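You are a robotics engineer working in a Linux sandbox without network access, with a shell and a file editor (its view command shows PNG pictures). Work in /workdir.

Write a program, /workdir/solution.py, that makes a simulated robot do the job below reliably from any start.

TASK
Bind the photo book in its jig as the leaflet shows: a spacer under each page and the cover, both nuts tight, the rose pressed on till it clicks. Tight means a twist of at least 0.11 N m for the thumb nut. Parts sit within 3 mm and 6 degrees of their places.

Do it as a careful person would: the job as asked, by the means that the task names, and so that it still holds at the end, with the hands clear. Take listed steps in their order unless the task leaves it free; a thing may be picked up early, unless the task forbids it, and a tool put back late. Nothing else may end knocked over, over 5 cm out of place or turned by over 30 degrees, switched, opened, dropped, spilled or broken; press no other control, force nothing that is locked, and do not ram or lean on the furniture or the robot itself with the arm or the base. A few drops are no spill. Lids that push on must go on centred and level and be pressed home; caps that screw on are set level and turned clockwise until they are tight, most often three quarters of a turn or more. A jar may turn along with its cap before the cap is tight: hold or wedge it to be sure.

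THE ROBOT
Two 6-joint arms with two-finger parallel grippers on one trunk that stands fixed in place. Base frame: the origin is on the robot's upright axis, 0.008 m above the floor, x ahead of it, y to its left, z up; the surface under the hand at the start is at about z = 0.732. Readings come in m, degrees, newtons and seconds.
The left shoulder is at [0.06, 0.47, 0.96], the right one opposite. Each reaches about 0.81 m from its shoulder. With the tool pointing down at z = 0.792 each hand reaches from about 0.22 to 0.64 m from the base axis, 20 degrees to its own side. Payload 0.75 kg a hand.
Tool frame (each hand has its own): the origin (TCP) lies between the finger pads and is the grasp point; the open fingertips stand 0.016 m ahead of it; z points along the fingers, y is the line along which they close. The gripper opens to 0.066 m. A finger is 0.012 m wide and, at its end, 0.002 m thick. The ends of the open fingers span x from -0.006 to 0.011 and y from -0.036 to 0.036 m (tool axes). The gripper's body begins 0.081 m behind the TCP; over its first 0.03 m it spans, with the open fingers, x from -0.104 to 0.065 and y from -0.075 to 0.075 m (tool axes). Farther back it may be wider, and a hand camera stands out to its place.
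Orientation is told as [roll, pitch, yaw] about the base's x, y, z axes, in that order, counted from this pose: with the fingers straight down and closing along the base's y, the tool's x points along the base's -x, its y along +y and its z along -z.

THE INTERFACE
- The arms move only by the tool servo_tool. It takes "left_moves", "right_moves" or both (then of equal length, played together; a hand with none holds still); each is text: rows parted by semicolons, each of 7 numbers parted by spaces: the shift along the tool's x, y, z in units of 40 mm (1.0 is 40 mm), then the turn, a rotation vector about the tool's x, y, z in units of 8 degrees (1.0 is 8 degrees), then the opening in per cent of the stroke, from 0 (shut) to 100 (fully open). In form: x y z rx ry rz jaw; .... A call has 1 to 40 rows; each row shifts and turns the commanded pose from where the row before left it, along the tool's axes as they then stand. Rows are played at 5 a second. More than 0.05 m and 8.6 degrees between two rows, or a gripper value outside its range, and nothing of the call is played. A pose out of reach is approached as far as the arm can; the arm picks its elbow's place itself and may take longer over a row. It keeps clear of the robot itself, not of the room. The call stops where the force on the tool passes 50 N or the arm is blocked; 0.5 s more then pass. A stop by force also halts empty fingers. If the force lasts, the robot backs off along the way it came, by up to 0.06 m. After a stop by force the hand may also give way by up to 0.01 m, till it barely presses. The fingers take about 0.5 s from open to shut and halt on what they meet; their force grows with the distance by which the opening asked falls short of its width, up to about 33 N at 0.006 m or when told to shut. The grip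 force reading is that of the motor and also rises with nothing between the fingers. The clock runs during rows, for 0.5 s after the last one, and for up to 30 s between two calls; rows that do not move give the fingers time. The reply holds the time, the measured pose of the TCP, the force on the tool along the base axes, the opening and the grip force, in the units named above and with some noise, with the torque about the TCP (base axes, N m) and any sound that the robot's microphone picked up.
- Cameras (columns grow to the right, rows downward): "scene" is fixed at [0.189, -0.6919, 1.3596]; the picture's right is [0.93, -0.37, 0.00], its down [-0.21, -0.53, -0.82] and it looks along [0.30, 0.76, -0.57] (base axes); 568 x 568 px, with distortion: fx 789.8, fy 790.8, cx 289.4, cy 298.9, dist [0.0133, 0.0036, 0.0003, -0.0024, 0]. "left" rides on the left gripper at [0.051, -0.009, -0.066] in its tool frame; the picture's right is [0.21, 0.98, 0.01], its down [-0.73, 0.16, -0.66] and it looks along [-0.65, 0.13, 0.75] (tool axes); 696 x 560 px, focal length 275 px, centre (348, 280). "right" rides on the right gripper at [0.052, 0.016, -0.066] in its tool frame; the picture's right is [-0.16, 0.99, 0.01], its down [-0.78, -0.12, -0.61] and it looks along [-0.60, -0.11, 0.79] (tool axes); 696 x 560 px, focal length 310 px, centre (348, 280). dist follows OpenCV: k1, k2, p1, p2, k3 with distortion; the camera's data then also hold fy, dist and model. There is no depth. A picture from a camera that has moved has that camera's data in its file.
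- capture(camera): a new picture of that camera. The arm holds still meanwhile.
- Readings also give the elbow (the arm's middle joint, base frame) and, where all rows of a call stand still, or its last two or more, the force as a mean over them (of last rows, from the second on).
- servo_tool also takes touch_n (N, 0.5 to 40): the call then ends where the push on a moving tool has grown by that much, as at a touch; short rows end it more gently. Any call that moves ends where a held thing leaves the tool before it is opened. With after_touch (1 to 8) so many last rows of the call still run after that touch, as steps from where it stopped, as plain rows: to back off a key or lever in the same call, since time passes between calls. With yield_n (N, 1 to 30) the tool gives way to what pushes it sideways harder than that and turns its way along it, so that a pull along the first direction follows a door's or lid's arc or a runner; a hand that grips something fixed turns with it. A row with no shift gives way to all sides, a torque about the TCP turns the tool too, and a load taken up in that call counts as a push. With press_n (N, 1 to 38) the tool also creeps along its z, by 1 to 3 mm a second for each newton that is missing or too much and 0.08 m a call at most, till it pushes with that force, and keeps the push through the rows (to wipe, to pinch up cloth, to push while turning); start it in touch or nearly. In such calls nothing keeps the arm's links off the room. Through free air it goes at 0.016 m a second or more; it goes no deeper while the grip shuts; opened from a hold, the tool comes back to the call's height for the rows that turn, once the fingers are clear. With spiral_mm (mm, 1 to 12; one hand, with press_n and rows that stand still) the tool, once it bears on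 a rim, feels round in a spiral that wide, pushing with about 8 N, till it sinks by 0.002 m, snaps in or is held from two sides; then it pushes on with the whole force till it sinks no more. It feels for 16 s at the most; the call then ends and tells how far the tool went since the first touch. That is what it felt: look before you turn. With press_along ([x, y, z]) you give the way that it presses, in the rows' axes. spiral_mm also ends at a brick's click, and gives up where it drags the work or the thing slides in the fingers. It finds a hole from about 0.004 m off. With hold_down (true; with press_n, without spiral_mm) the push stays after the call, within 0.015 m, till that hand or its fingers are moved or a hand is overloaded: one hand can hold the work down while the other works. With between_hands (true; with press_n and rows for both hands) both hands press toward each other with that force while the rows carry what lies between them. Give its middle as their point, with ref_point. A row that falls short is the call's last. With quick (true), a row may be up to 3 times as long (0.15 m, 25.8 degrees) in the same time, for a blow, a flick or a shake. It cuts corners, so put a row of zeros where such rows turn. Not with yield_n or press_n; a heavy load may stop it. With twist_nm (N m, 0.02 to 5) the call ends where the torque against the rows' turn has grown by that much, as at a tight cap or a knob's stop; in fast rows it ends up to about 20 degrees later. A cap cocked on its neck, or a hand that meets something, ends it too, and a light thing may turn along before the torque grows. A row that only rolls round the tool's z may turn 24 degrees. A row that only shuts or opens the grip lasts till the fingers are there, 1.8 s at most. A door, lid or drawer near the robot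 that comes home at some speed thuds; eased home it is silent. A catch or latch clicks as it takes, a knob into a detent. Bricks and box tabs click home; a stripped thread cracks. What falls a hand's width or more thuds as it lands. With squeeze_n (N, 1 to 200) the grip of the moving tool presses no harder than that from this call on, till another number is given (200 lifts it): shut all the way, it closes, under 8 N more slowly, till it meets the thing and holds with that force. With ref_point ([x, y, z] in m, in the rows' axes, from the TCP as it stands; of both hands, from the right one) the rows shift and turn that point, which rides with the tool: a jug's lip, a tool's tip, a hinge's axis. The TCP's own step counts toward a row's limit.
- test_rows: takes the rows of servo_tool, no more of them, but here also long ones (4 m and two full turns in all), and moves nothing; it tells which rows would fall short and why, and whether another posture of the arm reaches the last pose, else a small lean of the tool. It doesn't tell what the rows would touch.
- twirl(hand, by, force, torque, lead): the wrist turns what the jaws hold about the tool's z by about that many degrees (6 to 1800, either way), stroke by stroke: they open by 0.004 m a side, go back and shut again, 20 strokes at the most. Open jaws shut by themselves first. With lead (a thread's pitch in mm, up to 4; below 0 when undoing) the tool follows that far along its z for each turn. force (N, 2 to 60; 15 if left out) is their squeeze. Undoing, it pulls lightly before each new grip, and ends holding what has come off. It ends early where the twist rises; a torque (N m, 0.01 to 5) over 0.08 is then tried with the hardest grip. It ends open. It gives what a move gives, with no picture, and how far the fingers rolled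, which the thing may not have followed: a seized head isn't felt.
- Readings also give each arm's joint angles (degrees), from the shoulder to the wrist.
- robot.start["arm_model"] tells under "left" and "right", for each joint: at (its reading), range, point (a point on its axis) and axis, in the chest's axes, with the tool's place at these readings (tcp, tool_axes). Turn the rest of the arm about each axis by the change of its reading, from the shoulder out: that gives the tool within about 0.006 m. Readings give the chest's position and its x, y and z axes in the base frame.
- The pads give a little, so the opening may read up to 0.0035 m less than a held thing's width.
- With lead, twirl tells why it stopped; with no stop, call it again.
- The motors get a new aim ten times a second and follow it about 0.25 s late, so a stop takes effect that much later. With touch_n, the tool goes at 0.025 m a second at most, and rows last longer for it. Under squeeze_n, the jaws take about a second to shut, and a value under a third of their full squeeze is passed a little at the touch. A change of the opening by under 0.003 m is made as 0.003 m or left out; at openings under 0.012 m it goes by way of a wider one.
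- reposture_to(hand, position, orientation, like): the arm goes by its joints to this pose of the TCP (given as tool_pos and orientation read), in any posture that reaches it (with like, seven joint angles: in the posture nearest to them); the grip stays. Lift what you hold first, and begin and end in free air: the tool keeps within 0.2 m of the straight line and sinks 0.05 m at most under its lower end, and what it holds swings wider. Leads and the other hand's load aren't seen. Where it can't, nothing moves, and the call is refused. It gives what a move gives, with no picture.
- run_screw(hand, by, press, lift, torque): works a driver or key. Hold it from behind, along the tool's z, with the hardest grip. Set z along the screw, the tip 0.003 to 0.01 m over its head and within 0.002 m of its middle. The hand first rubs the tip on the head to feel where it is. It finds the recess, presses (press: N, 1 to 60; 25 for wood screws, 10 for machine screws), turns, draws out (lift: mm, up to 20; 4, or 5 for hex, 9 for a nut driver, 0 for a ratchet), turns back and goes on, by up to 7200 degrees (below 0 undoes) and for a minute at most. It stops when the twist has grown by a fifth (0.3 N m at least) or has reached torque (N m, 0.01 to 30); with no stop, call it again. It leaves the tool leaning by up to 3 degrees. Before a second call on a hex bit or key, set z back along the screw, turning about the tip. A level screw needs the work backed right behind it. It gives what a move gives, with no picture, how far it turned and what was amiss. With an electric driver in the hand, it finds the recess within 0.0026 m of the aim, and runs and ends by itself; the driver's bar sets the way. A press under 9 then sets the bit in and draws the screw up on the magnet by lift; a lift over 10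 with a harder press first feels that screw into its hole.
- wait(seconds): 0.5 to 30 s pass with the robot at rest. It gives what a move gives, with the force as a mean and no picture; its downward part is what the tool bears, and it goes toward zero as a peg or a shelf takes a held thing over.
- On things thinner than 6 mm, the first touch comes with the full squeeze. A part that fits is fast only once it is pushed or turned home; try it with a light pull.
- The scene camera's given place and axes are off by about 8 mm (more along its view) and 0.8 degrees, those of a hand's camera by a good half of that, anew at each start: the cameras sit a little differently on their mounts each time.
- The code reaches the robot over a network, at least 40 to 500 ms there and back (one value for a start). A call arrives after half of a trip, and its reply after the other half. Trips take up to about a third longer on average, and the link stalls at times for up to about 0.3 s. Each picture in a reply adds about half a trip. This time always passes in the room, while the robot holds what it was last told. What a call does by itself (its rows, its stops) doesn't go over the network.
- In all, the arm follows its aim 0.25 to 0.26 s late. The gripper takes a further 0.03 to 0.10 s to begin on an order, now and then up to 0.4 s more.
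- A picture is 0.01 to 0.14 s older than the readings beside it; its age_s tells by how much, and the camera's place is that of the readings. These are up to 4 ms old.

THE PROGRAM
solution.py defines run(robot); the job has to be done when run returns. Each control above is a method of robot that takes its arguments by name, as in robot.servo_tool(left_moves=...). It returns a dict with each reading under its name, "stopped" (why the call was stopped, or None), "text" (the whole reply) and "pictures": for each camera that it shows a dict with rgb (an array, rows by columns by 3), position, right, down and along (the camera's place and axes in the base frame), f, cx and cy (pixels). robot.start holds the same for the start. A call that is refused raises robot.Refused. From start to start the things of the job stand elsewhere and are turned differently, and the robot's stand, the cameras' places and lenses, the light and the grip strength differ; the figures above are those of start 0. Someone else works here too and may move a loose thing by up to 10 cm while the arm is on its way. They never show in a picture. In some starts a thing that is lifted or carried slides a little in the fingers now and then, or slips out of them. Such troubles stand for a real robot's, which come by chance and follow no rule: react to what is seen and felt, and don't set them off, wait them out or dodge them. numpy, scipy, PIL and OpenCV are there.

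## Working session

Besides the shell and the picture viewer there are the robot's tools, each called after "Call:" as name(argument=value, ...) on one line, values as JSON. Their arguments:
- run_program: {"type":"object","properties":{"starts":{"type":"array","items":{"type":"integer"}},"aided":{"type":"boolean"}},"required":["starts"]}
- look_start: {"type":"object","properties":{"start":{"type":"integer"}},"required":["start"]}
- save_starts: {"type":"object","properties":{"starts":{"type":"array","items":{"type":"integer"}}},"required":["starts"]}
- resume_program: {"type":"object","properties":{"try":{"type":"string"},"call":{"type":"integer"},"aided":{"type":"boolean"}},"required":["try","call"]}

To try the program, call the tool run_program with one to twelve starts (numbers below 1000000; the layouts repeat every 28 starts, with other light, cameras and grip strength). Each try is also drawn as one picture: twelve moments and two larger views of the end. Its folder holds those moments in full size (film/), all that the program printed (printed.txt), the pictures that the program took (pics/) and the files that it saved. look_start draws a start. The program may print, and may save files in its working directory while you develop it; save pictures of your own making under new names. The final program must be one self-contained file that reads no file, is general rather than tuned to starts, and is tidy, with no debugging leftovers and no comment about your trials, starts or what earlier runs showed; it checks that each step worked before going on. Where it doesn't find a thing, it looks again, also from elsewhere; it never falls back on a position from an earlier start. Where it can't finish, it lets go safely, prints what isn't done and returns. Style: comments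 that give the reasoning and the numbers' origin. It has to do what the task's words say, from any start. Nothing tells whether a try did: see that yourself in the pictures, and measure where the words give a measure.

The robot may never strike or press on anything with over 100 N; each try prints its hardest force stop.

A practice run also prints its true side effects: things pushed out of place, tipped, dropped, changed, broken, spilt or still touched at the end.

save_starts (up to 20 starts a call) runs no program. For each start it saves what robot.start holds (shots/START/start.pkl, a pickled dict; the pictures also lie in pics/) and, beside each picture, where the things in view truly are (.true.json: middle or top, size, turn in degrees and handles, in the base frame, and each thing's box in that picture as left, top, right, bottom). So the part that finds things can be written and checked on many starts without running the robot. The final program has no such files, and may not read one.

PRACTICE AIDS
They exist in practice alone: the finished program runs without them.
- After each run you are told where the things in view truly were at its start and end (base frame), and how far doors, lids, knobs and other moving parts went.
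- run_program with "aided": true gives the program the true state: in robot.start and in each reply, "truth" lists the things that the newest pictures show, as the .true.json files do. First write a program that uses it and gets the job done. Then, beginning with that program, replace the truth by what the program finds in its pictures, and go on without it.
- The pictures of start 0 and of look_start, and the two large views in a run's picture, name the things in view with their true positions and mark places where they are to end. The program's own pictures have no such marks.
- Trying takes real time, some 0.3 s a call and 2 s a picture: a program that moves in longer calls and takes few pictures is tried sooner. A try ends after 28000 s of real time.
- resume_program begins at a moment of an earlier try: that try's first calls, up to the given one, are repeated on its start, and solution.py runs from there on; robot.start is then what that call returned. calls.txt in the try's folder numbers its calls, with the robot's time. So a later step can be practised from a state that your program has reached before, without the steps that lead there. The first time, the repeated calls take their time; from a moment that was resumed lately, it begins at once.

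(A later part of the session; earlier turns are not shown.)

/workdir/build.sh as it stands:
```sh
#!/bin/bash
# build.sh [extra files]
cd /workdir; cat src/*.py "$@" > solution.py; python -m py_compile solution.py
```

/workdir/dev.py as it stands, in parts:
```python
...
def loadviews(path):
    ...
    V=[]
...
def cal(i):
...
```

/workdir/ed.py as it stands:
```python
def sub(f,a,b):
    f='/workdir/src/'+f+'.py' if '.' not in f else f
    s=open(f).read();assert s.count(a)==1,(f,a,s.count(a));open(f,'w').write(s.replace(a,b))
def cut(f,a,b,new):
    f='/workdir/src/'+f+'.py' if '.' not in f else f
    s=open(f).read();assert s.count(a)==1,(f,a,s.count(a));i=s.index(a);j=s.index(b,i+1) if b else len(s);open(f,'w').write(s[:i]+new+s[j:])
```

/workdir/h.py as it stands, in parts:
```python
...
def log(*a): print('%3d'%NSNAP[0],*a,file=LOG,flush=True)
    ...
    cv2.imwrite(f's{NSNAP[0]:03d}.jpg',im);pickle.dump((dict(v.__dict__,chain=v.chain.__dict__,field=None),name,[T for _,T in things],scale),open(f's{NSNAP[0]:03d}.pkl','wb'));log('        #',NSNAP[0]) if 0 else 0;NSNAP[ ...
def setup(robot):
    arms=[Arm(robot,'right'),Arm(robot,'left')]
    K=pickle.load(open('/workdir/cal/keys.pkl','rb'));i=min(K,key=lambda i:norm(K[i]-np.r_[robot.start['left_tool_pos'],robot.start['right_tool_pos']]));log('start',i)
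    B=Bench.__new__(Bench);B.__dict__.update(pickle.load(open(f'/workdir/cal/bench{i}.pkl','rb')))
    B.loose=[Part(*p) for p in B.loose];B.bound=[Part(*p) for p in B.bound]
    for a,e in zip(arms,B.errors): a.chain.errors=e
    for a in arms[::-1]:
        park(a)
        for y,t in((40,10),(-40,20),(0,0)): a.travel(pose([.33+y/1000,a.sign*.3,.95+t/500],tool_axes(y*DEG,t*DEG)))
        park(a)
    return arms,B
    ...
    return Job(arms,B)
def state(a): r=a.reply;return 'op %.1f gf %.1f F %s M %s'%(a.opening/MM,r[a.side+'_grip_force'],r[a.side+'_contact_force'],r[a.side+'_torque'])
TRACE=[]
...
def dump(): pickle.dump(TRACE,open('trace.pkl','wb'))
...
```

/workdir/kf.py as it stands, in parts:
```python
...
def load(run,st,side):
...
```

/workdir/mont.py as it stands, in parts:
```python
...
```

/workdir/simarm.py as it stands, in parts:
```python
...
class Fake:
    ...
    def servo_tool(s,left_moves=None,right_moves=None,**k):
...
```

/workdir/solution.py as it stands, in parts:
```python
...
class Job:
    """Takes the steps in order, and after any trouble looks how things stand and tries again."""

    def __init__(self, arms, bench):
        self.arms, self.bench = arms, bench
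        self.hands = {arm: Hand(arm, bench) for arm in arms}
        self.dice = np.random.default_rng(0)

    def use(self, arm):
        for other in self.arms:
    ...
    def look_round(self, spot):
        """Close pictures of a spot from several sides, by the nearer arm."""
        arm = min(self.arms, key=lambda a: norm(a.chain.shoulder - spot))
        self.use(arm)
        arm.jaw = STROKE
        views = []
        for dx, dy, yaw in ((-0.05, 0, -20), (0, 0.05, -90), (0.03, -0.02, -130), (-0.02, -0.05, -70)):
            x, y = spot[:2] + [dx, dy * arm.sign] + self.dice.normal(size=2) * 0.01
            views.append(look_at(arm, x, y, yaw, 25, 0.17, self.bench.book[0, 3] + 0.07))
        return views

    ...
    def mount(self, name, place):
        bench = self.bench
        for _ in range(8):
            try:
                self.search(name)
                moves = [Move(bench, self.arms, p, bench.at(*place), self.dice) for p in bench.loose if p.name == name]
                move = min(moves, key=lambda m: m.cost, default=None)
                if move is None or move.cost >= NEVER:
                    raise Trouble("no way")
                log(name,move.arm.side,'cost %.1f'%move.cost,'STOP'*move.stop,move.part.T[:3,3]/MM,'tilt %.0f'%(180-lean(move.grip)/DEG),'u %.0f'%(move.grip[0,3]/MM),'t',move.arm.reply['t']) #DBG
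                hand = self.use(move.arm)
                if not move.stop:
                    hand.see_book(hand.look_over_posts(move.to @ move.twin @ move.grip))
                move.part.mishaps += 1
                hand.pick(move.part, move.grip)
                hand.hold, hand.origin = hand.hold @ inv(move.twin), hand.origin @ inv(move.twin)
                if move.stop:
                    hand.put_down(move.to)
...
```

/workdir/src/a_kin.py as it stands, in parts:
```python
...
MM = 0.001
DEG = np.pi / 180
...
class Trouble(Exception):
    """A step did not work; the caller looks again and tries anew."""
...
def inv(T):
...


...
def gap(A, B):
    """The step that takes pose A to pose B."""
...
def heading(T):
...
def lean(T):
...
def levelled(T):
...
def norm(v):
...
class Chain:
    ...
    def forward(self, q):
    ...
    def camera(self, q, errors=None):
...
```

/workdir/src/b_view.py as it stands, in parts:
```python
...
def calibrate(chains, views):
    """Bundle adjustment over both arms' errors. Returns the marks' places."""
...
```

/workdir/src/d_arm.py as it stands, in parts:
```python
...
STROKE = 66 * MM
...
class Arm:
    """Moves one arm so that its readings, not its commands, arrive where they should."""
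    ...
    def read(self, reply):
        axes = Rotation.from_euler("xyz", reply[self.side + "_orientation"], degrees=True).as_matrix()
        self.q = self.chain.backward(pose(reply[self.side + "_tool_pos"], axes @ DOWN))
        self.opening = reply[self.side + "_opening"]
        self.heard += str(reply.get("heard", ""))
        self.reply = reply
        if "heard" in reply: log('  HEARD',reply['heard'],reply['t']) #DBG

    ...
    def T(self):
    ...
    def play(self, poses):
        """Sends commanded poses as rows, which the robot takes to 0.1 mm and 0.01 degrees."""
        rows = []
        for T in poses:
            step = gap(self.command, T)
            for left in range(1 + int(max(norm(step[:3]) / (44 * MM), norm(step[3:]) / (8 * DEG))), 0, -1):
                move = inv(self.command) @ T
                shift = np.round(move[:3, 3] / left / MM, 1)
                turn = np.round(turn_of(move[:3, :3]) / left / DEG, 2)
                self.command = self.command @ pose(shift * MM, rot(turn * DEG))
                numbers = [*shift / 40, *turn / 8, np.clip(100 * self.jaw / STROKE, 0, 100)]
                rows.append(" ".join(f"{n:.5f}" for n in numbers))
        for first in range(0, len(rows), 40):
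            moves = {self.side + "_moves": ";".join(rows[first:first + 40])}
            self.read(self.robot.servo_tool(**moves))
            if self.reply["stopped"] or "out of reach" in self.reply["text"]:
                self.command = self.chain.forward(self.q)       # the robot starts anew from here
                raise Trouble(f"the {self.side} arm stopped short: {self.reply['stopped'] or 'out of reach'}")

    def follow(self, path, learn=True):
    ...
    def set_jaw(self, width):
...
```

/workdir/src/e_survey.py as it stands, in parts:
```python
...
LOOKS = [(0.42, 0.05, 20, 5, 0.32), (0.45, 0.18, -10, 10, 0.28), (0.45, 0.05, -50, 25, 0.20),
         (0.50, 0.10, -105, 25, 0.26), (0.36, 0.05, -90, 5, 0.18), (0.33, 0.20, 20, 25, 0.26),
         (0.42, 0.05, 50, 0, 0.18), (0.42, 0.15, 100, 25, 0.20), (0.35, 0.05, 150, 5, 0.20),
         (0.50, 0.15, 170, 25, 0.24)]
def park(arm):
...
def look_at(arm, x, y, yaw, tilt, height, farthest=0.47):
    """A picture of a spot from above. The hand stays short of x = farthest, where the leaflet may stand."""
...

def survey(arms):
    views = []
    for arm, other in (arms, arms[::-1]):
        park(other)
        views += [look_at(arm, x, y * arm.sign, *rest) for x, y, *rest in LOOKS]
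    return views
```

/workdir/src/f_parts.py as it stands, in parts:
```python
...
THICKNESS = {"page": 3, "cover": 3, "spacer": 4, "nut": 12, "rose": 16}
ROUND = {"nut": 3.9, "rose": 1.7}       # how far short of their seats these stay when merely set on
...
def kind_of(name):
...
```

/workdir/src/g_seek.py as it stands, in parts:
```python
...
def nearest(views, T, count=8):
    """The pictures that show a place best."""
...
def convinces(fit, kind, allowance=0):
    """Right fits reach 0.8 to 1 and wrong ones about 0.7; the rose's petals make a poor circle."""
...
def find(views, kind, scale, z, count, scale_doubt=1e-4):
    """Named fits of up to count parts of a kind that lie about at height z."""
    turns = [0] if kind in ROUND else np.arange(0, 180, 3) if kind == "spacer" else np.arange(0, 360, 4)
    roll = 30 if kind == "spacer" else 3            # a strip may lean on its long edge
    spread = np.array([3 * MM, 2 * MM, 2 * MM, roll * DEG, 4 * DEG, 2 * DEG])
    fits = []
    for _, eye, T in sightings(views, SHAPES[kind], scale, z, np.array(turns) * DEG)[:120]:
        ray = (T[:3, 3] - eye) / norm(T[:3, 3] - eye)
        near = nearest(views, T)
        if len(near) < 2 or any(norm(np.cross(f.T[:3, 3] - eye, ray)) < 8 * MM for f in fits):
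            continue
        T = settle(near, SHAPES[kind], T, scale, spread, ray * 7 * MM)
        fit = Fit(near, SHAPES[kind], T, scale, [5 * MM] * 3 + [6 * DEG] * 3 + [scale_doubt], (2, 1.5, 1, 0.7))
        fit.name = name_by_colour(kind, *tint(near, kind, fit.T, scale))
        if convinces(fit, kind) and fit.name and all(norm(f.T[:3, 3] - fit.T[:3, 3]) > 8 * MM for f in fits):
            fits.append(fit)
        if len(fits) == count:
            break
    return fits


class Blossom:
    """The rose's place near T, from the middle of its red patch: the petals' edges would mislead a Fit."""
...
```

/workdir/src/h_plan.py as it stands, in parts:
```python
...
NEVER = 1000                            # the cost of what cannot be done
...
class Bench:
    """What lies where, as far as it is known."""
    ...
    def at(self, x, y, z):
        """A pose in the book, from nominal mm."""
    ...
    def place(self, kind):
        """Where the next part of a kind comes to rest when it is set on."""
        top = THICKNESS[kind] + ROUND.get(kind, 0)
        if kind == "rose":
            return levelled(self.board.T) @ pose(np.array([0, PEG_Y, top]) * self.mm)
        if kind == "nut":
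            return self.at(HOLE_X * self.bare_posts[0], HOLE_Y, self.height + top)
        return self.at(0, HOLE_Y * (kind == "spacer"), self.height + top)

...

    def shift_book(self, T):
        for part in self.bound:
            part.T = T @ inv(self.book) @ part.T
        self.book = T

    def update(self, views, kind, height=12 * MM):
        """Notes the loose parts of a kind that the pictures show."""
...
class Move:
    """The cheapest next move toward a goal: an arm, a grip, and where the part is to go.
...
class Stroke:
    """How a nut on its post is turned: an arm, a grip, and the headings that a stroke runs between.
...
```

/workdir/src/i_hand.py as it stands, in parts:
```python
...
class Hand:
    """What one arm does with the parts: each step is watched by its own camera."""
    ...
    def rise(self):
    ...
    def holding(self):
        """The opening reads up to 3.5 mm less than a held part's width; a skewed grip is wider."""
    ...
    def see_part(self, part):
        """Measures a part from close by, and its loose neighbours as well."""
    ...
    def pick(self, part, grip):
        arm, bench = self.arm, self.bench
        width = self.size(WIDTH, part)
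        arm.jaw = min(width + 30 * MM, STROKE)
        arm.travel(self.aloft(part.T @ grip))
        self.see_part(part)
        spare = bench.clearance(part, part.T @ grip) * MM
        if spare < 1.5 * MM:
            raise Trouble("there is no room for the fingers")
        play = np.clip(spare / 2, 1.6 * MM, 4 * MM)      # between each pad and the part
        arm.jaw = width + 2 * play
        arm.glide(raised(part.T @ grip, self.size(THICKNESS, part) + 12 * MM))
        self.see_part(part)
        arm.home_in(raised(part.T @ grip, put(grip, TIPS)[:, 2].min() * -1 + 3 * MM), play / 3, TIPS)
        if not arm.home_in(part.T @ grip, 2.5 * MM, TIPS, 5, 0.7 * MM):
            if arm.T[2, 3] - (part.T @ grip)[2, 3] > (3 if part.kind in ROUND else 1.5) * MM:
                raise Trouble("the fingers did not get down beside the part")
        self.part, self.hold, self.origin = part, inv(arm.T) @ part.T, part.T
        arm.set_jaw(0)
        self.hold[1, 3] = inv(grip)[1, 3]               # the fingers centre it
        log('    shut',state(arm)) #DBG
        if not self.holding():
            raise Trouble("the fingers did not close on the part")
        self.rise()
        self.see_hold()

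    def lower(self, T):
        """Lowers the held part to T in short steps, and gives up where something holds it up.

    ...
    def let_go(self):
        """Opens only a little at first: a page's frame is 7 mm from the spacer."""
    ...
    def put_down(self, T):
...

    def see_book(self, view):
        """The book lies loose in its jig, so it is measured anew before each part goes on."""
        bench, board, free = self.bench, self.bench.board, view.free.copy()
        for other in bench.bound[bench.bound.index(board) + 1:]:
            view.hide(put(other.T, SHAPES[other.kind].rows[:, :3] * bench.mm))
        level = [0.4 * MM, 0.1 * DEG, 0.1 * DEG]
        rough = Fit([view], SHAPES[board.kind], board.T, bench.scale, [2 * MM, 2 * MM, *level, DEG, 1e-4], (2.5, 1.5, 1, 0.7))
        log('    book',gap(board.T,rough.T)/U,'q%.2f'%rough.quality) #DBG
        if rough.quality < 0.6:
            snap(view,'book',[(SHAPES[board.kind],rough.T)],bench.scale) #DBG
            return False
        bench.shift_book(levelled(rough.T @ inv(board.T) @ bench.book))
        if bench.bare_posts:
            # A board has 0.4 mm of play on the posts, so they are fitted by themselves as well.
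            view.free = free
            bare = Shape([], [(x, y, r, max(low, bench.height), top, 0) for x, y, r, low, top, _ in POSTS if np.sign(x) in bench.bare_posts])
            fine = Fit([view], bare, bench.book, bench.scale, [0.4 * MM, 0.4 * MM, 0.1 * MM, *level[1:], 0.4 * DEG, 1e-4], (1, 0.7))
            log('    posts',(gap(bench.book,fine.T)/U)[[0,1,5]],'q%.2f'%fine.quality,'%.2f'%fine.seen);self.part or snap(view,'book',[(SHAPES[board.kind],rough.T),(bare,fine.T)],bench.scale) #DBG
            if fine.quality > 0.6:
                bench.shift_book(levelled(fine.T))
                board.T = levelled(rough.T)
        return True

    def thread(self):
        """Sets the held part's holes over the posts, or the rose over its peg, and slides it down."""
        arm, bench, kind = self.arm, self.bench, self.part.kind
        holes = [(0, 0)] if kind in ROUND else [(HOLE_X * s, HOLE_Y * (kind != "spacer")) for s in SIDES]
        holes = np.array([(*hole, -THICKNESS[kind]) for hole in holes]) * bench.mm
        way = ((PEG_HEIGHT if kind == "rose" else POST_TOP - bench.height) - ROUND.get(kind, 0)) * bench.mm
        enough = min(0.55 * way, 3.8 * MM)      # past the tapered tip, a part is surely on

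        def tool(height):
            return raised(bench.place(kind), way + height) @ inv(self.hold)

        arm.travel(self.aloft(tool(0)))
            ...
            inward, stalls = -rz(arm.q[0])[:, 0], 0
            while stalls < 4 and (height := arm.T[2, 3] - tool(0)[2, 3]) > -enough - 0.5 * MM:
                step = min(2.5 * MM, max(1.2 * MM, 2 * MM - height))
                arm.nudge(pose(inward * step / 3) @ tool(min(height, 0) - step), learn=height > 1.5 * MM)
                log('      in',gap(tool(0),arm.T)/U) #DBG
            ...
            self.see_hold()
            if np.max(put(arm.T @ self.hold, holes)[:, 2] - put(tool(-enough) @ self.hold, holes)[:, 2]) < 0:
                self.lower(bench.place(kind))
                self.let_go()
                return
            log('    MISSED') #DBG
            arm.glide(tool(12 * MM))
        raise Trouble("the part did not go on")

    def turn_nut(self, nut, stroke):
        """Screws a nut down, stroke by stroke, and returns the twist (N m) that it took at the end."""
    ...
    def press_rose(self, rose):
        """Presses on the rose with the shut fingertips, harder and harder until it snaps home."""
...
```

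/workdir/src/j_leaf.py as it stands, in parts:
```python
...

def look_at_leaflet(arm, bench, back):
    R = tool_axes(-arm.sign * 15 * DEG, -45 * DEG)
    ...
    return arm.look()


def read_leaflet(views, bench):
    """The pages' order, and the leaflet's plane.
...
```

View /workdir/start0/pics/000_scene.png

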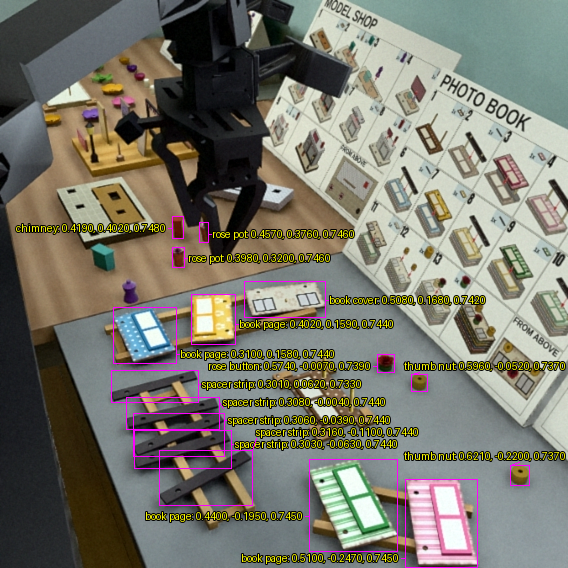

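```bash
cd /workdir && cat > src/k_job.py <<'EOF'
# --------------------------------------------------------------------------------- job

class Job:
    """Takes the steps in order, and after any trouble looks how things stand and tries again."""

    def __init__(self, robot):
        self.arms = [Arm(robot, side) for side in ("right", "left")]
        self.bench, self.hands = None, {}
        self.dice = np.random.default_rng(0)

    def persist(self, step, *about, tries=7):
        for _ in range(tries):
            try:
                return step(*about)
            except Trouble as trouble:
                print(f"Looking again, since {trouble}.")
                log('  TROUBLE',step.__name__,trouble) #DBG
                self.recover()
        raise Trouble(f"{tries} tries at it failed")

    def recover(self):
        """Gets both hands empty and aloft; what one still holds goes back where it came from."""
        for hand in self.hands.values():
            for remedy in (hand.rise, hand.put_back, hand.release):
                try:
                    remedy()
                except Trouble as trouble:
                    print(f"Also, {trouble}.")
                    log('  ALSO',trouble) #DBG

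    def use(self, arm):
        for other in self.arms:
            if other is not arm:
                park(other)
        return self.hands[arm]

    def get_bearings(self):
        """Calibrates the arms, finds the parts, and returns the pages' order."""
        views = survey(self.arms, self.dice)
        self.bench = Bench(views, calibrate([arm.chain for arm in self.arms], views))
        self.hands = {arm: Hand(arm, self.bench) for arm in self.arms}
        for arm in self.arms[::-1]:
            self.use(arm)
            views.append(look_at_leaflet(arm, self.bench))
        keep(self,views) #DBG
        order, plane = read_leaflet(views, self.bench)
        for arm in self.arms:
            arm.leaflet = plane
        return order

    def look_round(self, spot):
        """Close pictures of a spot from several sides, by the nearer arm."""
        arm = min(self.arms, key=lambda a: norm(a.chain.shoulder - spot))
        self.use(arm)
        arm.jaw = STROKE
        views = []
        for dx, dy, yaw in ((-0.05, 0, -20), (0, 0.05, -90), (0.03, -0.02, -130), (-0.02, -0.05, -70)):
            x, y = spot[:2] + [dx, dy * arm.sign] + self.dice.normal(size=2) * 0.01
            views.append(look_at(arm, x, y, yaw, 25, 0.17, self.bench.book[0, 3] + 0.07))
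        for v in views: snap(v,'round') #DBG
        return views

    def search(self, name):
        """The loose parts of that name. A lost one is sought where it was, then over the whole bench."""
        bench, kind = self.bench, kind_of(name)
        for part in [p for p in bench.loose if p.name == name and p.lost]:
            bench.loose.remove(part)
            bench.update(self.look_round(part.T[:3, 3]), kind)
        if not any(p.name == name for p in bench.loose):
            bench.update(survey(self.arms, self.dice), kind)
        return [p for p in bench.loose if p.name == name]

    def mount(self, name):
        """Brings a part to its place on the book, putting it down on the way if need be."""
        bench = self.bench
        for _ in range(5):
            parts = self.search(name)
            for part in filter(bench.in_place, parts):
                bench.loose.remove(part)
                bench.bound.append(part)
                return part
            moves = [Move(bench, self.arms, p, bench.place(p.kind), self.dice) for p in parts]
            move = min(moves, key=lambda m: m.cost, default=None)
            if move is None or move.cost >= NEVER:
                raise Trouble(f"no {name} part is found where a hand can take it")
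            self.carry_out(move)
        raise Trouble(f"the {name} part does not sit in its place")

    def carry_out(self, move):
        log(move.part.name,move.arm.side,'cost %.1f'%move.cost,'STOP'*move.stop,move.part.T[:3,3]/MM,'tilt %.0f'%(180-lean(move.grip)/DEG),'u %.0f'%(move.grip[0,3]/MM),'t',move.arm.reply['t']) #DBG
        hand = self.use(move.arm)
        if not move.stop:
            hand.see_book(hand.look_over_posts(move.to @ move.twin @ move.grip))
        move.part.mishaps += 1
        hand.pick(move.part, move.grip)
        hand.hold, hand.origin = hand.hold @ inv(move.twin), hand.origin @ inv(move.twin)
        if move.stop:
            hand.put_down(move.to)
            move.part.mishaps = 0
        else:
            hand.thread()

    def tighten(self, nut):
        stroke = Stroke(self.bench, self.arms, nut)
        log('tighten',stroke.arm.side,'tilt %.0f'%(180-lean(stroke.grip)/DEG),'span %.0f'%((stroke.first-stroke.last)/DEG),'t',stroke.arm.reply['t']) #DBG
        twist = self.use(stroke.arm).turn_nut(nut, stroke)
        log('  twist %.3f proud %.2f'%(twist,self.bench.proud(nut)/MM)) #DBG
        if twist < TWIST or self.bench.proud(nut) > 1.5 * MM:
            raise Trouble("the nut is not tight on the cover")

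    def press(self, rose):
        arm = min(self.arms, key=lambda a: norm(a.T[:3, 3] - rose.T[:3, 3]))
        self.use(arm).press_rose(rose)
        log('  rose proud %.2f'%(self.bench.proud(rose)/MM)) #DBG
        if "snap" not in arm.heard:
            raise Trouble("the rose has not clicked")


def run(robot):
    job, todo = Job(robot), ["the whole book"]
    try:
        order = job.persist(job.get_bearings, tries=3)
        todo = [name for board in order + ["cover"] for name in ("spacer", board)] + ["nut", "nut", "rose"]
        while todo:
            save(job,todo) #DBG
            part = job.persist(job.mount, todo[0])
            if part.kind in ROUND:
                job.persist(job.tighten if part.kind == "nut" else job.press, part, tries=4)
            todo.pop(0)
        print("The book is bound: both nuts are tight and the rose has clicked.")
    except Trouble as trouble:
        print(f"Not done: {', '.join(todo)} ({trouble}).")
    for arm in job.arms:
        job.persist(park, arm)
EOF
python - <<'EOF'
from ed import *
sub('e_survey','''def survey(arms):
    views = []
    for arm, other in (arms, arms[::-1]):
        park(other)
        views += [look_at(arm, x, y * arm.sign, *rest) for x, y, *rest in LOOKS]
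''','''def survey(arms, dice):
    """Pictures of the whole bench, from slightly different places each time."""
    views = []
    for arm, other in (arms, arms[::-1]):
        park(other)
        arm.jaw, (dx, dy) = STROKE, dice.uniform(-0.01, 0.01, 2)
        views += [look_at(arm, x + dx, (y + dy) * arm.sign, *rest) for x, y, *rest in LOOKS]
''')
sub('j_leaf','def look_at_leaflet(arm, bench, back):','def look_at_leaflet(arm, bench):')
sub('j_leaf','[-back,','[-0.12,')
sub('h_plan','''    def shift_book(self, T):''','''    def proud(self, part):
        """How far a nut or the rose stands above its seat on the cover."""
        return part.T[2, 3] - self.at(0, 0, self.height + THICKNESS[part.kind])[2, 3]

    def shift_book(self, T):''')
sub('i_hand','''    def see_book(self, view):''','''    def put_back(self):
        if self.holding():
            self.put_down(self.origin)

    def release(self):
        """Opens the fingers after a part has left them; it has to be sought anew."""
        if self.part:
            self.part.lost = True
            self.let_go()

    def see_book(self, view):''')
sub('i_hand','''                self.lower(bench.place(kind))
                self.let_go()
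                return
''','''                self.lower(bench.place(kind))
                self.let_go()
                self.see_part(part)
                return
''')
sub('i_hand','''        arm, bench, kind = self.arm, self.bench, self.part.kind
''','''        arm, bench, part, kind = self.arm, self.bench, self.part, self.part.kind
''')
sub('i_hand','''        self.rise()
        arm.set_jaw(STROKE)

    def look_over_posts''','''        self.rise()
        arm.set_jaw(STROKE)
        self.see_part(rose)

    def look_over_posts''')
sub('d_arm','''            self.read(self.robot.servo_tool(**moves))
            if self.reply["stopped"] or "out of reach" in self.reply["text"]:
                self.command = self.chain.forward(self.q)       # the robot starts anew from here
''','''            self.read(self.robot.servo_tool(**moves))
            CALLS[0]+=1 #DBG
            if self.reply["stopped"] or "out of reach" in self.reply["text"]:
                self.command = self.chain.forward(self.q)       # the robot starts anew from here
''')
sub('d_arm','''        self.heard += str(reply.get("heard", ""))
        return View''','''        self.heard += str(reply.get("heard", ""))
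        CALLS[0]+=1 #DBG
        return View''')
cut('h.py','def setup(robot):','def state(a)','''CALLS=[0]
def keep(job,views):
    ch=[a.chain for a in job.arms]
    pickle.dump(([c.__dict__ for c in ch],[dict(v.__dict__,chain=ch.index(v.chain),field=None,free=None) for v in views]),open('views.pkl','wb'))
    B=job.bench;log('bench',B.book[:3,3]/MM,'%.1f'%(heading(B.book)/DEG),'scale %.3f'%B.scale,len(B.loose))
    for p in B.loose: log('   ',p.name,p.T[:3,3]/MM,'%.0f %.0f'%(heading(p.T)/DEG,lean(p.T)/DEG))
def save(job,todo):
    B=job.bench;name='at%02d'%(13-len(todo));log('SAVED',name,'call',CALLS[0],'t',max(a.reply['t'] for a in job.arms))
    pickle.dump((dict(B.__dict__,loose=[p.__dict__ for p in B.loose],bound=[p.__dict__ for p in B.bound]),[(dict(a.__dict__,robot=None,chain=None,slack=None,reply={k:v for k,v in a.reply.items() if k!='pictures'}),a.chain.__dict__,a.slack.__dict__) for a in job.arms],list(todo),CALLS[0]),open(name+'.pkl','wb'))
def mk(c,d): o=c.__new__(c);o.__dict__.update(d);return o
def restore(robot,path):
    b,A,todo,CALLS[0]=pickle.load(open(path,'rb'));B=mk(Bench,b);B.loose=[mk(Part,p) for p in B.loose];B.bound=[mk(Part,p) for p in B.bound]
    arms=[mk(Arm,dict(d,robot=robot,chain=mk(Chain,c),slack=mk(Slack,s))) for d,c,s in A]
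    return mk(Job,dict(arms=arms,bench=B,hands={a:Hand(a,B) for a in arms},dice=np.random.default_rng(0))),todo
''')
EOF
cat >> dev.py <<'EOF'
def mk(c,d): o=c.__new__(c);o.__dict__.update(d);return o
def rd(r): return glob.glob(f'/workdir/runs/{r}')[0]
def runviews(r):
    ch,V=loadviews(rd(r)+'/views.pkl')
    for v in V: v.place(gap(v.chain.camera(v.q),v.T))
    return V
def runstate(r,n):
    b,A,todo,c=pickle.load(open(rd(r)+'/at%02d.pkl'%n,'rb'));B=mk(Bench,b);B.loose=[mk(Part,p) for p in B.loose];B.bound=[mk(Part,p) for p in B.bound]
    return B,[mk(Arm,dict(d,chain=mk(Chain,c),slack=mk(Slack,s))) for d,c,s in A]
def snap(*a): pass
EOF
cat > t5.py <<'EOF'
from dev import *
for i in range(18):
    ch,V,X=cal(i);B=bench(i);old=[p.T[:3,3] for p in B.loose if p.name=='rose']
    f=find(V,'rose',B.scale,B.table+12*MM,1)
    print(i,[((x.T[:3,3]-old[0])/MM,round(x.quality,2),round(Blossom(nearest(V,x.T),x.T,B.scale,np.ones(6)*2*MM).quality,2)) for x in f],flush=True)
EOF
python t5.py; head -5 runs/021_start2/calls.txt; df -h /workdir | tail -1; du -sh runs
```

```text
0 [(array([ 0.18, -0.15,  1.25]), np.float64(0.65), np.float64(0.95))]
1 [(array([-1.94,  0.3 , -5.27]), np.float64(0.69), np.float64(0.88))]
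2 [(array([-0.2 , -0.13, -0.67]), np.float64(0.73), np.float64(0.94))]
3 [(array([-0.19,  0.02,  1.85]), np.float64(0.79), np.float64(0.95))]
4 [(array([ 0.23, -0.09,  0.68]), np.float64(0.7), np.float64(0.94))]
5 [(array([ 0.27, -0.37,  0.34]), np.float64(0.71), np.float64(0.96))]
6 [(array([-0.19,  0.07,  1.28]), np.float64(0.74), np.float64(0.95))]
7 [(array([ 0.18, -0.11,  1.69]), np.float64(0.63), np.float64(0.96))]
8 [(array([-0.27, -0.18,  3.07]), np.float64(0.62), np.float64(0.93))]
9 [(array([-0.13,  0.33, -0.68]), np.float64(0.71), np.float64(0.93))]
10 [(array([-0.04,  0.64,  0.45]), np.float64(0.68), np.float64(0.87))]
11 [(array([-0.09,  0.11,  0.44]), np.float64(0.76), np.float64(0.92))]
12 [(array([0.07, 0.14, 0.46]), np.float64(0.74), np.float64(0.95))]
13 [(array([-0.41,  0.55,  0.65]), np.float64(0.71), np.float64(0.95))]
14 [(array([-1.5 ,  0.45, -5.66]), np.float64(0.67), np.float64(0.85))]
15 [(array([-0.34, -0.42, -0.18]), np.float64(0.7), np.float64(0.93))]
16 [(array([ 0.29, -0.26,  1.9 ]), np.float64(0.67), np.float64(0.94))]
17 [(array([0.22, 0.28, 0.81]), np.float64(0.61), np.float64(0.95))]
1 4.2 s servo_tool
2 8.3 s servo_tool
3 12.7 s servo_tool
4 15.8 s servo_tool
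5 18.8 s servo_tool
/dev/vda        252G  5.5G   76G   7% /
3.3G	runs
```

```bash
cd /workdir && python - <<'EOF'
from ed import *
sub('g_seek','''        if convinces(fit, kind) and fit.name and all(norm(f.T[:3, 3] - fit.T[:3, 3]) > 8 * MM for f in fits):
            fits.append(fit)
''','''        if kind == "rose":
            fit.T = Blossom(near, levelled(fit.T), scale, 3 * spread).T
        if convinces(fit, kind) and fit.name and all(norm(f.T[:3, 3] - fit.T[:3, 3]) > 8 * MM for f in fits):
            fits.append(fit)
''')
EOF
python t5.py | cut -c1-50 | tr '\n' ' '; ./build.sh h.py
```

```text
0 [(array([0.28, 0.09, 1.3 ]), np.float64(0.65), n 1 [(array([ 0.17, -0.04,  0.91]), np.float64(0.69) 2 [(array([ 0.26, -0.02,  0.44]), np.float64(0.73) 3 [(array([0.02, 0.1 , 1.37]), np.float64(0.79), n 4 [(array([ 0.29, -0.07,  0.1 ]), np.float64(0.7), 5 [(array([0.28, 0.18, 0.92]), np.float64(0.71), n 6 [(array([-0.09,  0.51,  0.49]), np.float64(0.74) 7 [(array([ 0.  , -0.03,  0.75]), np.float64(0.63) 8 [(array([-0.14,  0.02,  2.64]), np.float64(0.62) 9 [(array([-0.13,  0.13,  0.33]), np.float64(0.71) 10 [(array([ 0.58, -0.34,  0.56]), np.float64(0.68 11 [(array([ 0.46, -0.04,  1.06]), np.float64(0.76 12 [(array([ 0.52, -0.11,  0.63]), np.float64(0.74 13 [(array([-0.27, -0.06,  0.89]), np.float64(0.71 14 [(array([0.17, 0.07, 0.23]), np.float64(0.67),  15 [(array([ 0.44, -0.24,  0.23]), np.float64(0.7) 16 [(array([ 0.19, -0.2 ,  1.54]), np.float64(0.67 17 [(array([0.23, 0.04, 0.88]), np.float64(0.61),  
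```

Call:
run_program(starts=[2,4,7,14])

```text
start 2: the program ran to its end; ended at 1479 s after 919 calls; force stops 0; side effects: none; picture: runs/030_start2/film.png
truly, at the start (base frame, m): spacer strip middle [0.345, 0.152, 0.761], turned 8.0 degrees; book page middle [0.372, 0.276, 0.763], turned -98.0 degrees; spacer strip middle [0.349, 0.126, 0.761], turned 17.0 degrees; book page middle [0.498, -0.132, 0.763], turned -76.0 degrees; spacer strip middle [0.365, 0.074, 0.761], turned -3.0 degrees; book page middle [0.461, 0.256, 0.763], turned -114.0 degrees; spacer strip middle [0.36, 0.03, 0.761], turned -4.0 degrees; book page middle [0.341, -0.194, 0.763], turned 114.0 degrees; spacer strip middle [0.373, -0.039, 0.76], turned 8.0 degrees; book cover middle [0.421, -0.155, 0.763], turned -71.0 degrees; thumb nut middle [0.578, 0.013, 0.755], turned 68.0 degrees; thumb nut middle [0.575, -0.077, 0.755], turned 86.0 degrees; rose button middle [0.597, 0.146, 0.757], turned 83.0 degrees; board rest middle [0.422, -0.166, 0.754], turned 113.0 degrees; board rest middle [0.344, 0.043, 0.754], turned 1.0 degrees; pink mailer left inner wall middle [0.384, -0.285, 0.75], turned to -0.0 degrees (shut 90.0, open 0.0)
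truly, at the end (base frame, m): book page middle [0.495, 0.043, 0.779], turned -89.0 degrees; book cover middle [0.494, 0.043, 0.787], turned -90.0 degrees; thumb nut middle [0.514, 0.078, 0.795], turned 16.0 degrees; thumb nut middle [0.514, 0.008, 0.791], turned -26.0 degrees; rose button middle [0.597, 0.146, 0.757], turned 83.0 degrees; shop counter middle [0.372, 0.447, 0.764], turned -92.0 degrees; pink mailer front wall middle [0.293, -0.456, 0.75], turned to 0.0 degrees (shut 90.0, open 0.0); dress form middle [0.363, 0.38, 0.765], turned -56.0 degrees; pink mailer middle [0.372, -0.461, 0.75], turned -94.0 degrees; pink mailer left front ear middle [0.3, -0.36, 0.75], turned to -0.0 degrees (shut 90.0, open 0.0); chimney middle [0.433, 0.453, 0.766], turned -122.0 degrees; pink mailer right front ear middle [0.288, -0.552, 0.75], turned to -0.0 degrees (shut 90.0, open 0.0); rose pot middle [0.439, 0.402, 0.763], turned -92.0 degrees; pink mailer left outer wall middle [0.379, -0.352, 0.75], turned to -0.0 degrees (shut 90.0, open 0.0); pink mailer right outer wall middle [0.365, -0.57, 0.75], turned to -0.0 degrees (shut 90.0, open 0.0); pink mailer left wall top middle [0.381, -0.318, 0.75], turned to -0.0 degrees (shut 90.0, open 0.0)
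truly, parts that move: pink mailer left inner wall turns from 90 (shut) to 0 (open) degrees: -0 at the start, -0 to -0 on the way, -0 at the end; pink mailer left wall top turns from 90 (shut) to 0 (open) degrees: -0 at the start, -0 to -0 on the way, -0 at the end; pink mailer front wall turns from 90 (shut) to 0 (open) degrees: 0 at the start, 0 to 0 on the way, 0 at the end; pink mailer left front ear turns from 90 (shut) to 0 (open) degrees: -0 at the start, -0 to -0 on the way, -0 at the end; pink mailer right front ear turns from 90 (shut) to 0 (open) degrees: -0 at the start, -0 to -0 on the way, -0 at the end; pink mailer left outer wall turns from 90 (shut) to 0 (open) degrees: -0 at the start, -0 to -0 on the way, -0 at the end; pink mailer right outer wall turns from 90 (shut) to 0 (open) degrees: -0 at the start, -0 to -0 on the way, -0 at the end
Looking again, since the fingers did not get down beside the part.
Looking again, since a pose is out of the left arm's reach.
Looking again, since a pose is out of the left arm's reach.
Looking again, since a pose is out of the left arm's reach.
Looking again, since a pose is out of the left arm's reach.
Not done: nut, rose (4 tries at it failed).

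start 4: the program ran to its end; ended at 1492 s after 926 calls; force stops 0; side effects: none; picture: runs/030_start4/film.png
truly, at the start (base frame, m): spacer strip middle [0.308, 0.045, 0.745], turned 1.0 degrees; book page middle [0.523, 0.164, 0.746], turned -97.0 degrees; spacer strip middle [0.322, 0.013, 0.745], turned 10.0 degrees; book page middle [0.323, -0.237, 0.747], turned -89.0 degrees; spacer strip middle [0.308, -0.063, 0.745], turned -2.0 degrees; book page middle [0.427, 0.182, 0.746], turned 83.0 degrees; spacer strip middle [0.313, -0.102, 0.745], turned 2.0 degrees; book page middle [0.338, 0.197, 0.746], turned -110.0 degrees; spacer strip middle [0.311, -0.144, 0.745], turned 21.0 degrees; book cover middle [0.423, -0.217, 0.747], turned 83.0 degrees; thumb nut middle [0.24, -0.212, 0.739], turned -65.0 degrees; thumb nut middle [0.502, -0.09, 0.739], turned 144.0 degrees; rose button middle [0.553, -0.118, 0.741], turned -178.0 degrees; lace reel middle [0.46, -0.388, 0.741], turned 65.0 degrees; pink mailer left inner wall middle [0.302, -0.416, 0.734], turned to -0.0 degrees (shut 90.0, open 0.0); pink mailer left wall top middle [0.312, -0.447, 0.734], turned to -0.0 degrees (shut 90.0, open 0.0)
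truly, at the end (base frame, m): spacer strip middle [0.456, -0.029, 0.751], turned 92.0 degrees; book page middle [0.437, -0.03, 0.743], turned -88.0 degrees; spacer strip middle [0.457, -0.029, 0.764], turned 92.0 degrees; book page middle [0.437, -0.031, 0.75], turned -88.0 degrees; spacer strip middle [0.456, -0.029, 0.744], turned -88.0 degrees; book page middle [0.437, -0.03, 0.756], turned -88.0 degrees; spacer strip middle [0.456, -0.029, 0.758], turned -88.0 degrees; book page middle [0.437, -0.031, 0.763], turned -88.0 degrees; spacer strip middle [0.456, -0.03, 0.738], turned -88.0 degrees; book cover middle [0.438, -0.03, 0.77], turned -88.0 degrees; thumb nut middle [0.455, 0.005, 0.775], turned -169.0 degrees; rose button middle [0.43, -0.03, 0.777], turned -88.0 degrees; chimney middle [0.363, 0.391, 0.748], turned -114.0 degrees; shop counter middle [0.277, 0.362, 0.748], turned -70.0 degrees; pink mailer left wall top middle [0.312, -0.447, 0.734], turned to -0.0 degrees (shut 90.0, open 0.0); pink mailer left inner wall middle [0.302, -0.416, 0.734], turned to -0.0 degrees (shut 90.0, open 0.0)
truly, parts that move: pink mailer left inner wall turns from 90 (shut) to 0 (open) degrees: -0 at the start, -0 to -0 on the way, -0 at the end; pink mailer left wall top turns from 90 (shut) to 0 (open) degrees: -0 at the start, -0 to -0 on the way, -0 at the end; pink mailer front wall turns from 90 (shut) to 0 (open) degrees: 0 at the start, 0 to 0 on the way, 0 at the end; pink mailer back wall turns from 90 (shut) to 0 (open) degrees: -0 at the start, -0 to -0 on the way, -0 at the end
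The book is bound: both nuts are tight and the rose has clicked.

start 7: the program ran to its end; ended at 2319 s after 1740 calls; force stops 0; side effects: flip back was pushed out of place; picture: runs/030_start7/film.png
truly, at the start (base frame, m): spacer strip middle [0.306, 0.159, 0.757], turned -4.0 degrees; book page middle [0.487, 0.262, 0.757], turned 74.0 degrees; spacer strip middle [0.31, 0.102, 0.757], turned 16.0 degrees; book page middle [0.394, -0.121, 0.757], turned -70.0 degrees; spacer strip middle [0.32, 0.073, 0.757], turned 14.0 degrees; book page middle [0.478, -0.103, 0.757], turned 93.0 degrees; spacer strip middle [0.33, 0.028, 0.757], turned 12.0 degrees; book page middle [0.4, 0.261, 0.757], turned 72.0 degrees; spacer strip middle [0.328, -0.015, 0.757], turned 12.0 degrees; book cover middle [0.575, 0.253, 0.758], turned -86.0 degrees; thumb nut middle [0.416, 0.085, 0.75], turned -78.0 degrees; thumb nut middle [0.602, 0.022, 0.75], turned 170.0 degrees; rose button middle [0.47, -0.023, 0.752], turned -4.0 degrees; board rest middle [0.439, -0.113, 0.749], turned -77.0 degrees; board rest middle [0.322, 0.059, 0.75], turned 21.0 degrees; pink mailer left inner wall middle [0.281, -0.296, 0.746], turned to -0.0 degrees (shut 90.0, open 0.0)
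truly, at the end (base frame, m): book page middle [0.634, -0.011, 0.774], turned -20.0 degrees; book cover middle [0.634, -0.011, 0.781], turned -19.0 degrees; thumb nut middle [0.672, -0.005, 0.786], turned -74.0 degrees; thumb nut middle [0.608, 0.018, 0.79], turned 125.0 degrees; rose button middle [0.47, -0.023, 0.752], turned -4.0 degrees; dress form middle [0.305, 0.38, 0.76], turned -59.0 degrees; pink mailer front wall middle [0.315, -0.486, 0.746], turned to 0.0 degrees (shut 90.0, open 0.0); pink mailer left front ear middle [0.261, -0.406, 0.746], turned to -0.0 degrees (shut 90.0, open 0.0); rose pot middle [0.407, 0.419, 0.761], turned -144.0 degrees; pink mailer middle [0.38, -0.441, 0.746], turned -56.0 degrees; pink mailer left outer wall middle [0.318, -0.351, 0.746], turned to -0.0 degrees (shut 90.0, open 0.0); pink mailer left wall top middle [0.299, -0.323, 0.746], turned to -0.0 degrees (shut 90.0, open 0.0); pink mailer right front ear middle [0.37, -0.565, 0.746], turned to -0.0 degrees (shut 90.0, open 0.0); rose pot middle [0.466, 0.492, 0.761], turned -110.0 degrees; pink mailer left inner wall middle [0.281, -0.296, 0.746], turned to -0.0 degrees (shut 90.0, open 0.0); pink mailer back wall middle [0.446, -0.396, 0.746], turned to -0.0 degrees (shut 90.0, open 0.0)
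truly, parts that move: pink mailer left inner wall turns from 90 (shut) to 0 (open) degrees: -0 at the start, -0 to -0 on the way, -0 at the end; pink mailer left lid wing turns from 90 (shut) to 0 (open) degrees: 0 at the start, 0 to 0 on the way, 0 at the end; pink mailer front wall turns from 90 (shut) to 0 (open) degrees: 0 at the start, 0 to 0 on the way, 0 at the end; pink mailer left front ear turns from 90 (shut) to 0 (open) degrees: -0 at the start, -0 to -0 on the way, -0 at the end; pink mailer left outer wall turns from 90 (shut) to 0 (open) degrees: -0 at the start, -0 to -0 on the way, -0 at the end; pink mailer left wall top turns from 90 (shut) to 0 (open) degrees: -0 at the start, -0 to -0 on the way, -0 at the end; pink mailer right front ear turns from 90 (shut) to 0 (open) degrees: -0 at the start, -0 to -0 on the way, -0 at the end; pink mailer back wall turns from 90 (shut) to 0 (open) degrees: -0 at the start, -0 to -0 on the way, -0 at the end
Looking again, since a pose is out of the left arm's reach.
Looking again, since a pose is out of the left arm's reach.
Looking again, since a pose is out of the left arm's reach.
Looking again, since the part did not go on.
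Looking again, since the part did not go on.
Looking again, since the part cannot be made out in the fingers.
Looking again, since the part did not go on.
Looking again, since the fingers did not get down beside the part.
Looking again, since a pose is out of the left arm's reach.
Looking again, since the part did not go on.
Not done: nut, rose (7 tries at it failed).

start 14: the program ran to its end; ended at 1604 s after 987 calls; force stops 0; side effects: flip back was pushed out of place; picture: runs/030_start14/film.png
truly, at the start (base frame, m): spacer strip middle [0.33, 0.115, 0.74], turned -20.0 degrees; book page middle [0.302, 0.224, 0.751], turned 81.0 degrees; spacer strip middle [0.314, 0.07, 0.749], turned -20.0 degrees; book page middle [0.423, -0.188, 0.75], turned -77.0 degrees; spacer strip middle [0.3, 0.046, 0.75], turned -33.0 degrees; book page middle [0.325, -0.207, 0.75], turned -82.0 degrees; spacer strip middle [0.278, -0.004, 0.75], turned -27.0 degrees; book page middle [0.383, 0.21, 0.751], turned -92.0 degrees; spacer strip middle [0.266, -0.064, 0.747], turned -20.0 degrees; book cover middle [0.489, 0.196, 0.752], turned -81.0 degrees; thumb nut middle [0.531, 0.129, 0.743], turned 129.0 degrees; thumb nut middle [0.534, -0.002, 0.743], turned -176.0 degrees; rose button middle [0.528, -0.04, 0.745], turned 83.0 degrees; board rest middle [0.376, -0.199, 0.742], turned -84.0 degrees; lace reel middle [0.503, -0.282, 0.746], turned 67.0 degrees; board rest middle [0.3, -0.016, 0.743], turned 12.0 degrees
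truly, at the end (base frame, m): spacer strip middle [0.458, -0.082, 0.753], turned -103.0 degrees; book page middle [0.477, -0.087, 0.752], turned 76.0 degrees; spacer strip middle [0.458, -0.083, 0.767], turned -104.0 degrees; book page middle [0.477, -0.087, 0.758], turned 77.0 degrees; spacer strip middle [0.458, -0.083, 0.76], turned 77.0 degrees; book page middle [0.477, -0.087, 0.765], turned 77.0 degrees; book page middle [0.476, -0.089, 0.772], turned 76.0 degrees; spacer strip middle [0.458, -0.084, 0.773], turned 76.0 degrees; book cover middle [0.476, -0.089, 0.779], turned 76.0 degrees; thumb nut middle [0.466, -0.051, 0.786], turned 142.0 degrees; thumb nut middle [0.536, -0.121, 0.743], turned -161.0 degrees; rose button middle [0.381, -0.114, 0.745], turned -97.0 degrees; pink mailer back wall middle [0.326, -0.483, 0.739], turned to -0.0 degrees (shut 90.0, open 0.0); pink mailer left back ear middle [0.276, -0.4, 0.739], turned to 0.0 degrees (shut 90.0, open 0.0); pink mailer middle [0.257, -0.523, 0.739], turned -59.0 degrees; pink mailer left outer wall middle [0.202, -0.429, 0.739], turned to -0.0 degrees (shut 90.0, open 0.0)
truly, parts that move: pink mailer back wall turns from 90 (shut) to 0 (open) degrees: -0 at the start, -0 to -0 on the way, -0 at the end; pink mailer left back ear turns from 90 (shut) to 0 (open) degrees: 0 at the start, 0 to 0 on the way, 0 at the end; pink mailer left lid wing turns from 90 (shut) to 0 (open) degrees: 0 at the start, 0 to 0 on the way, 0 at the end; pink mailer left inner wall turns from 90 (shut) to 0 (open) degrees: -0 at the start, -0 to -0 on the way, -0 at the end; pink mailer left outer wall turns from 90 (shut) to 0 (open) degrees: -0 at the start, -0 to -0 on the way, -0 at the end
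Looking again, since the part is no longer where it was.
Looking again, since the nut is not tight on the cover.
Looking again, since the part is no longer where it was.
Looking again, since the part is no longer where it was.
Looking again, since the part is no longer where it was.
Not done: nut, nut, rose (4 tries at it failed).
```

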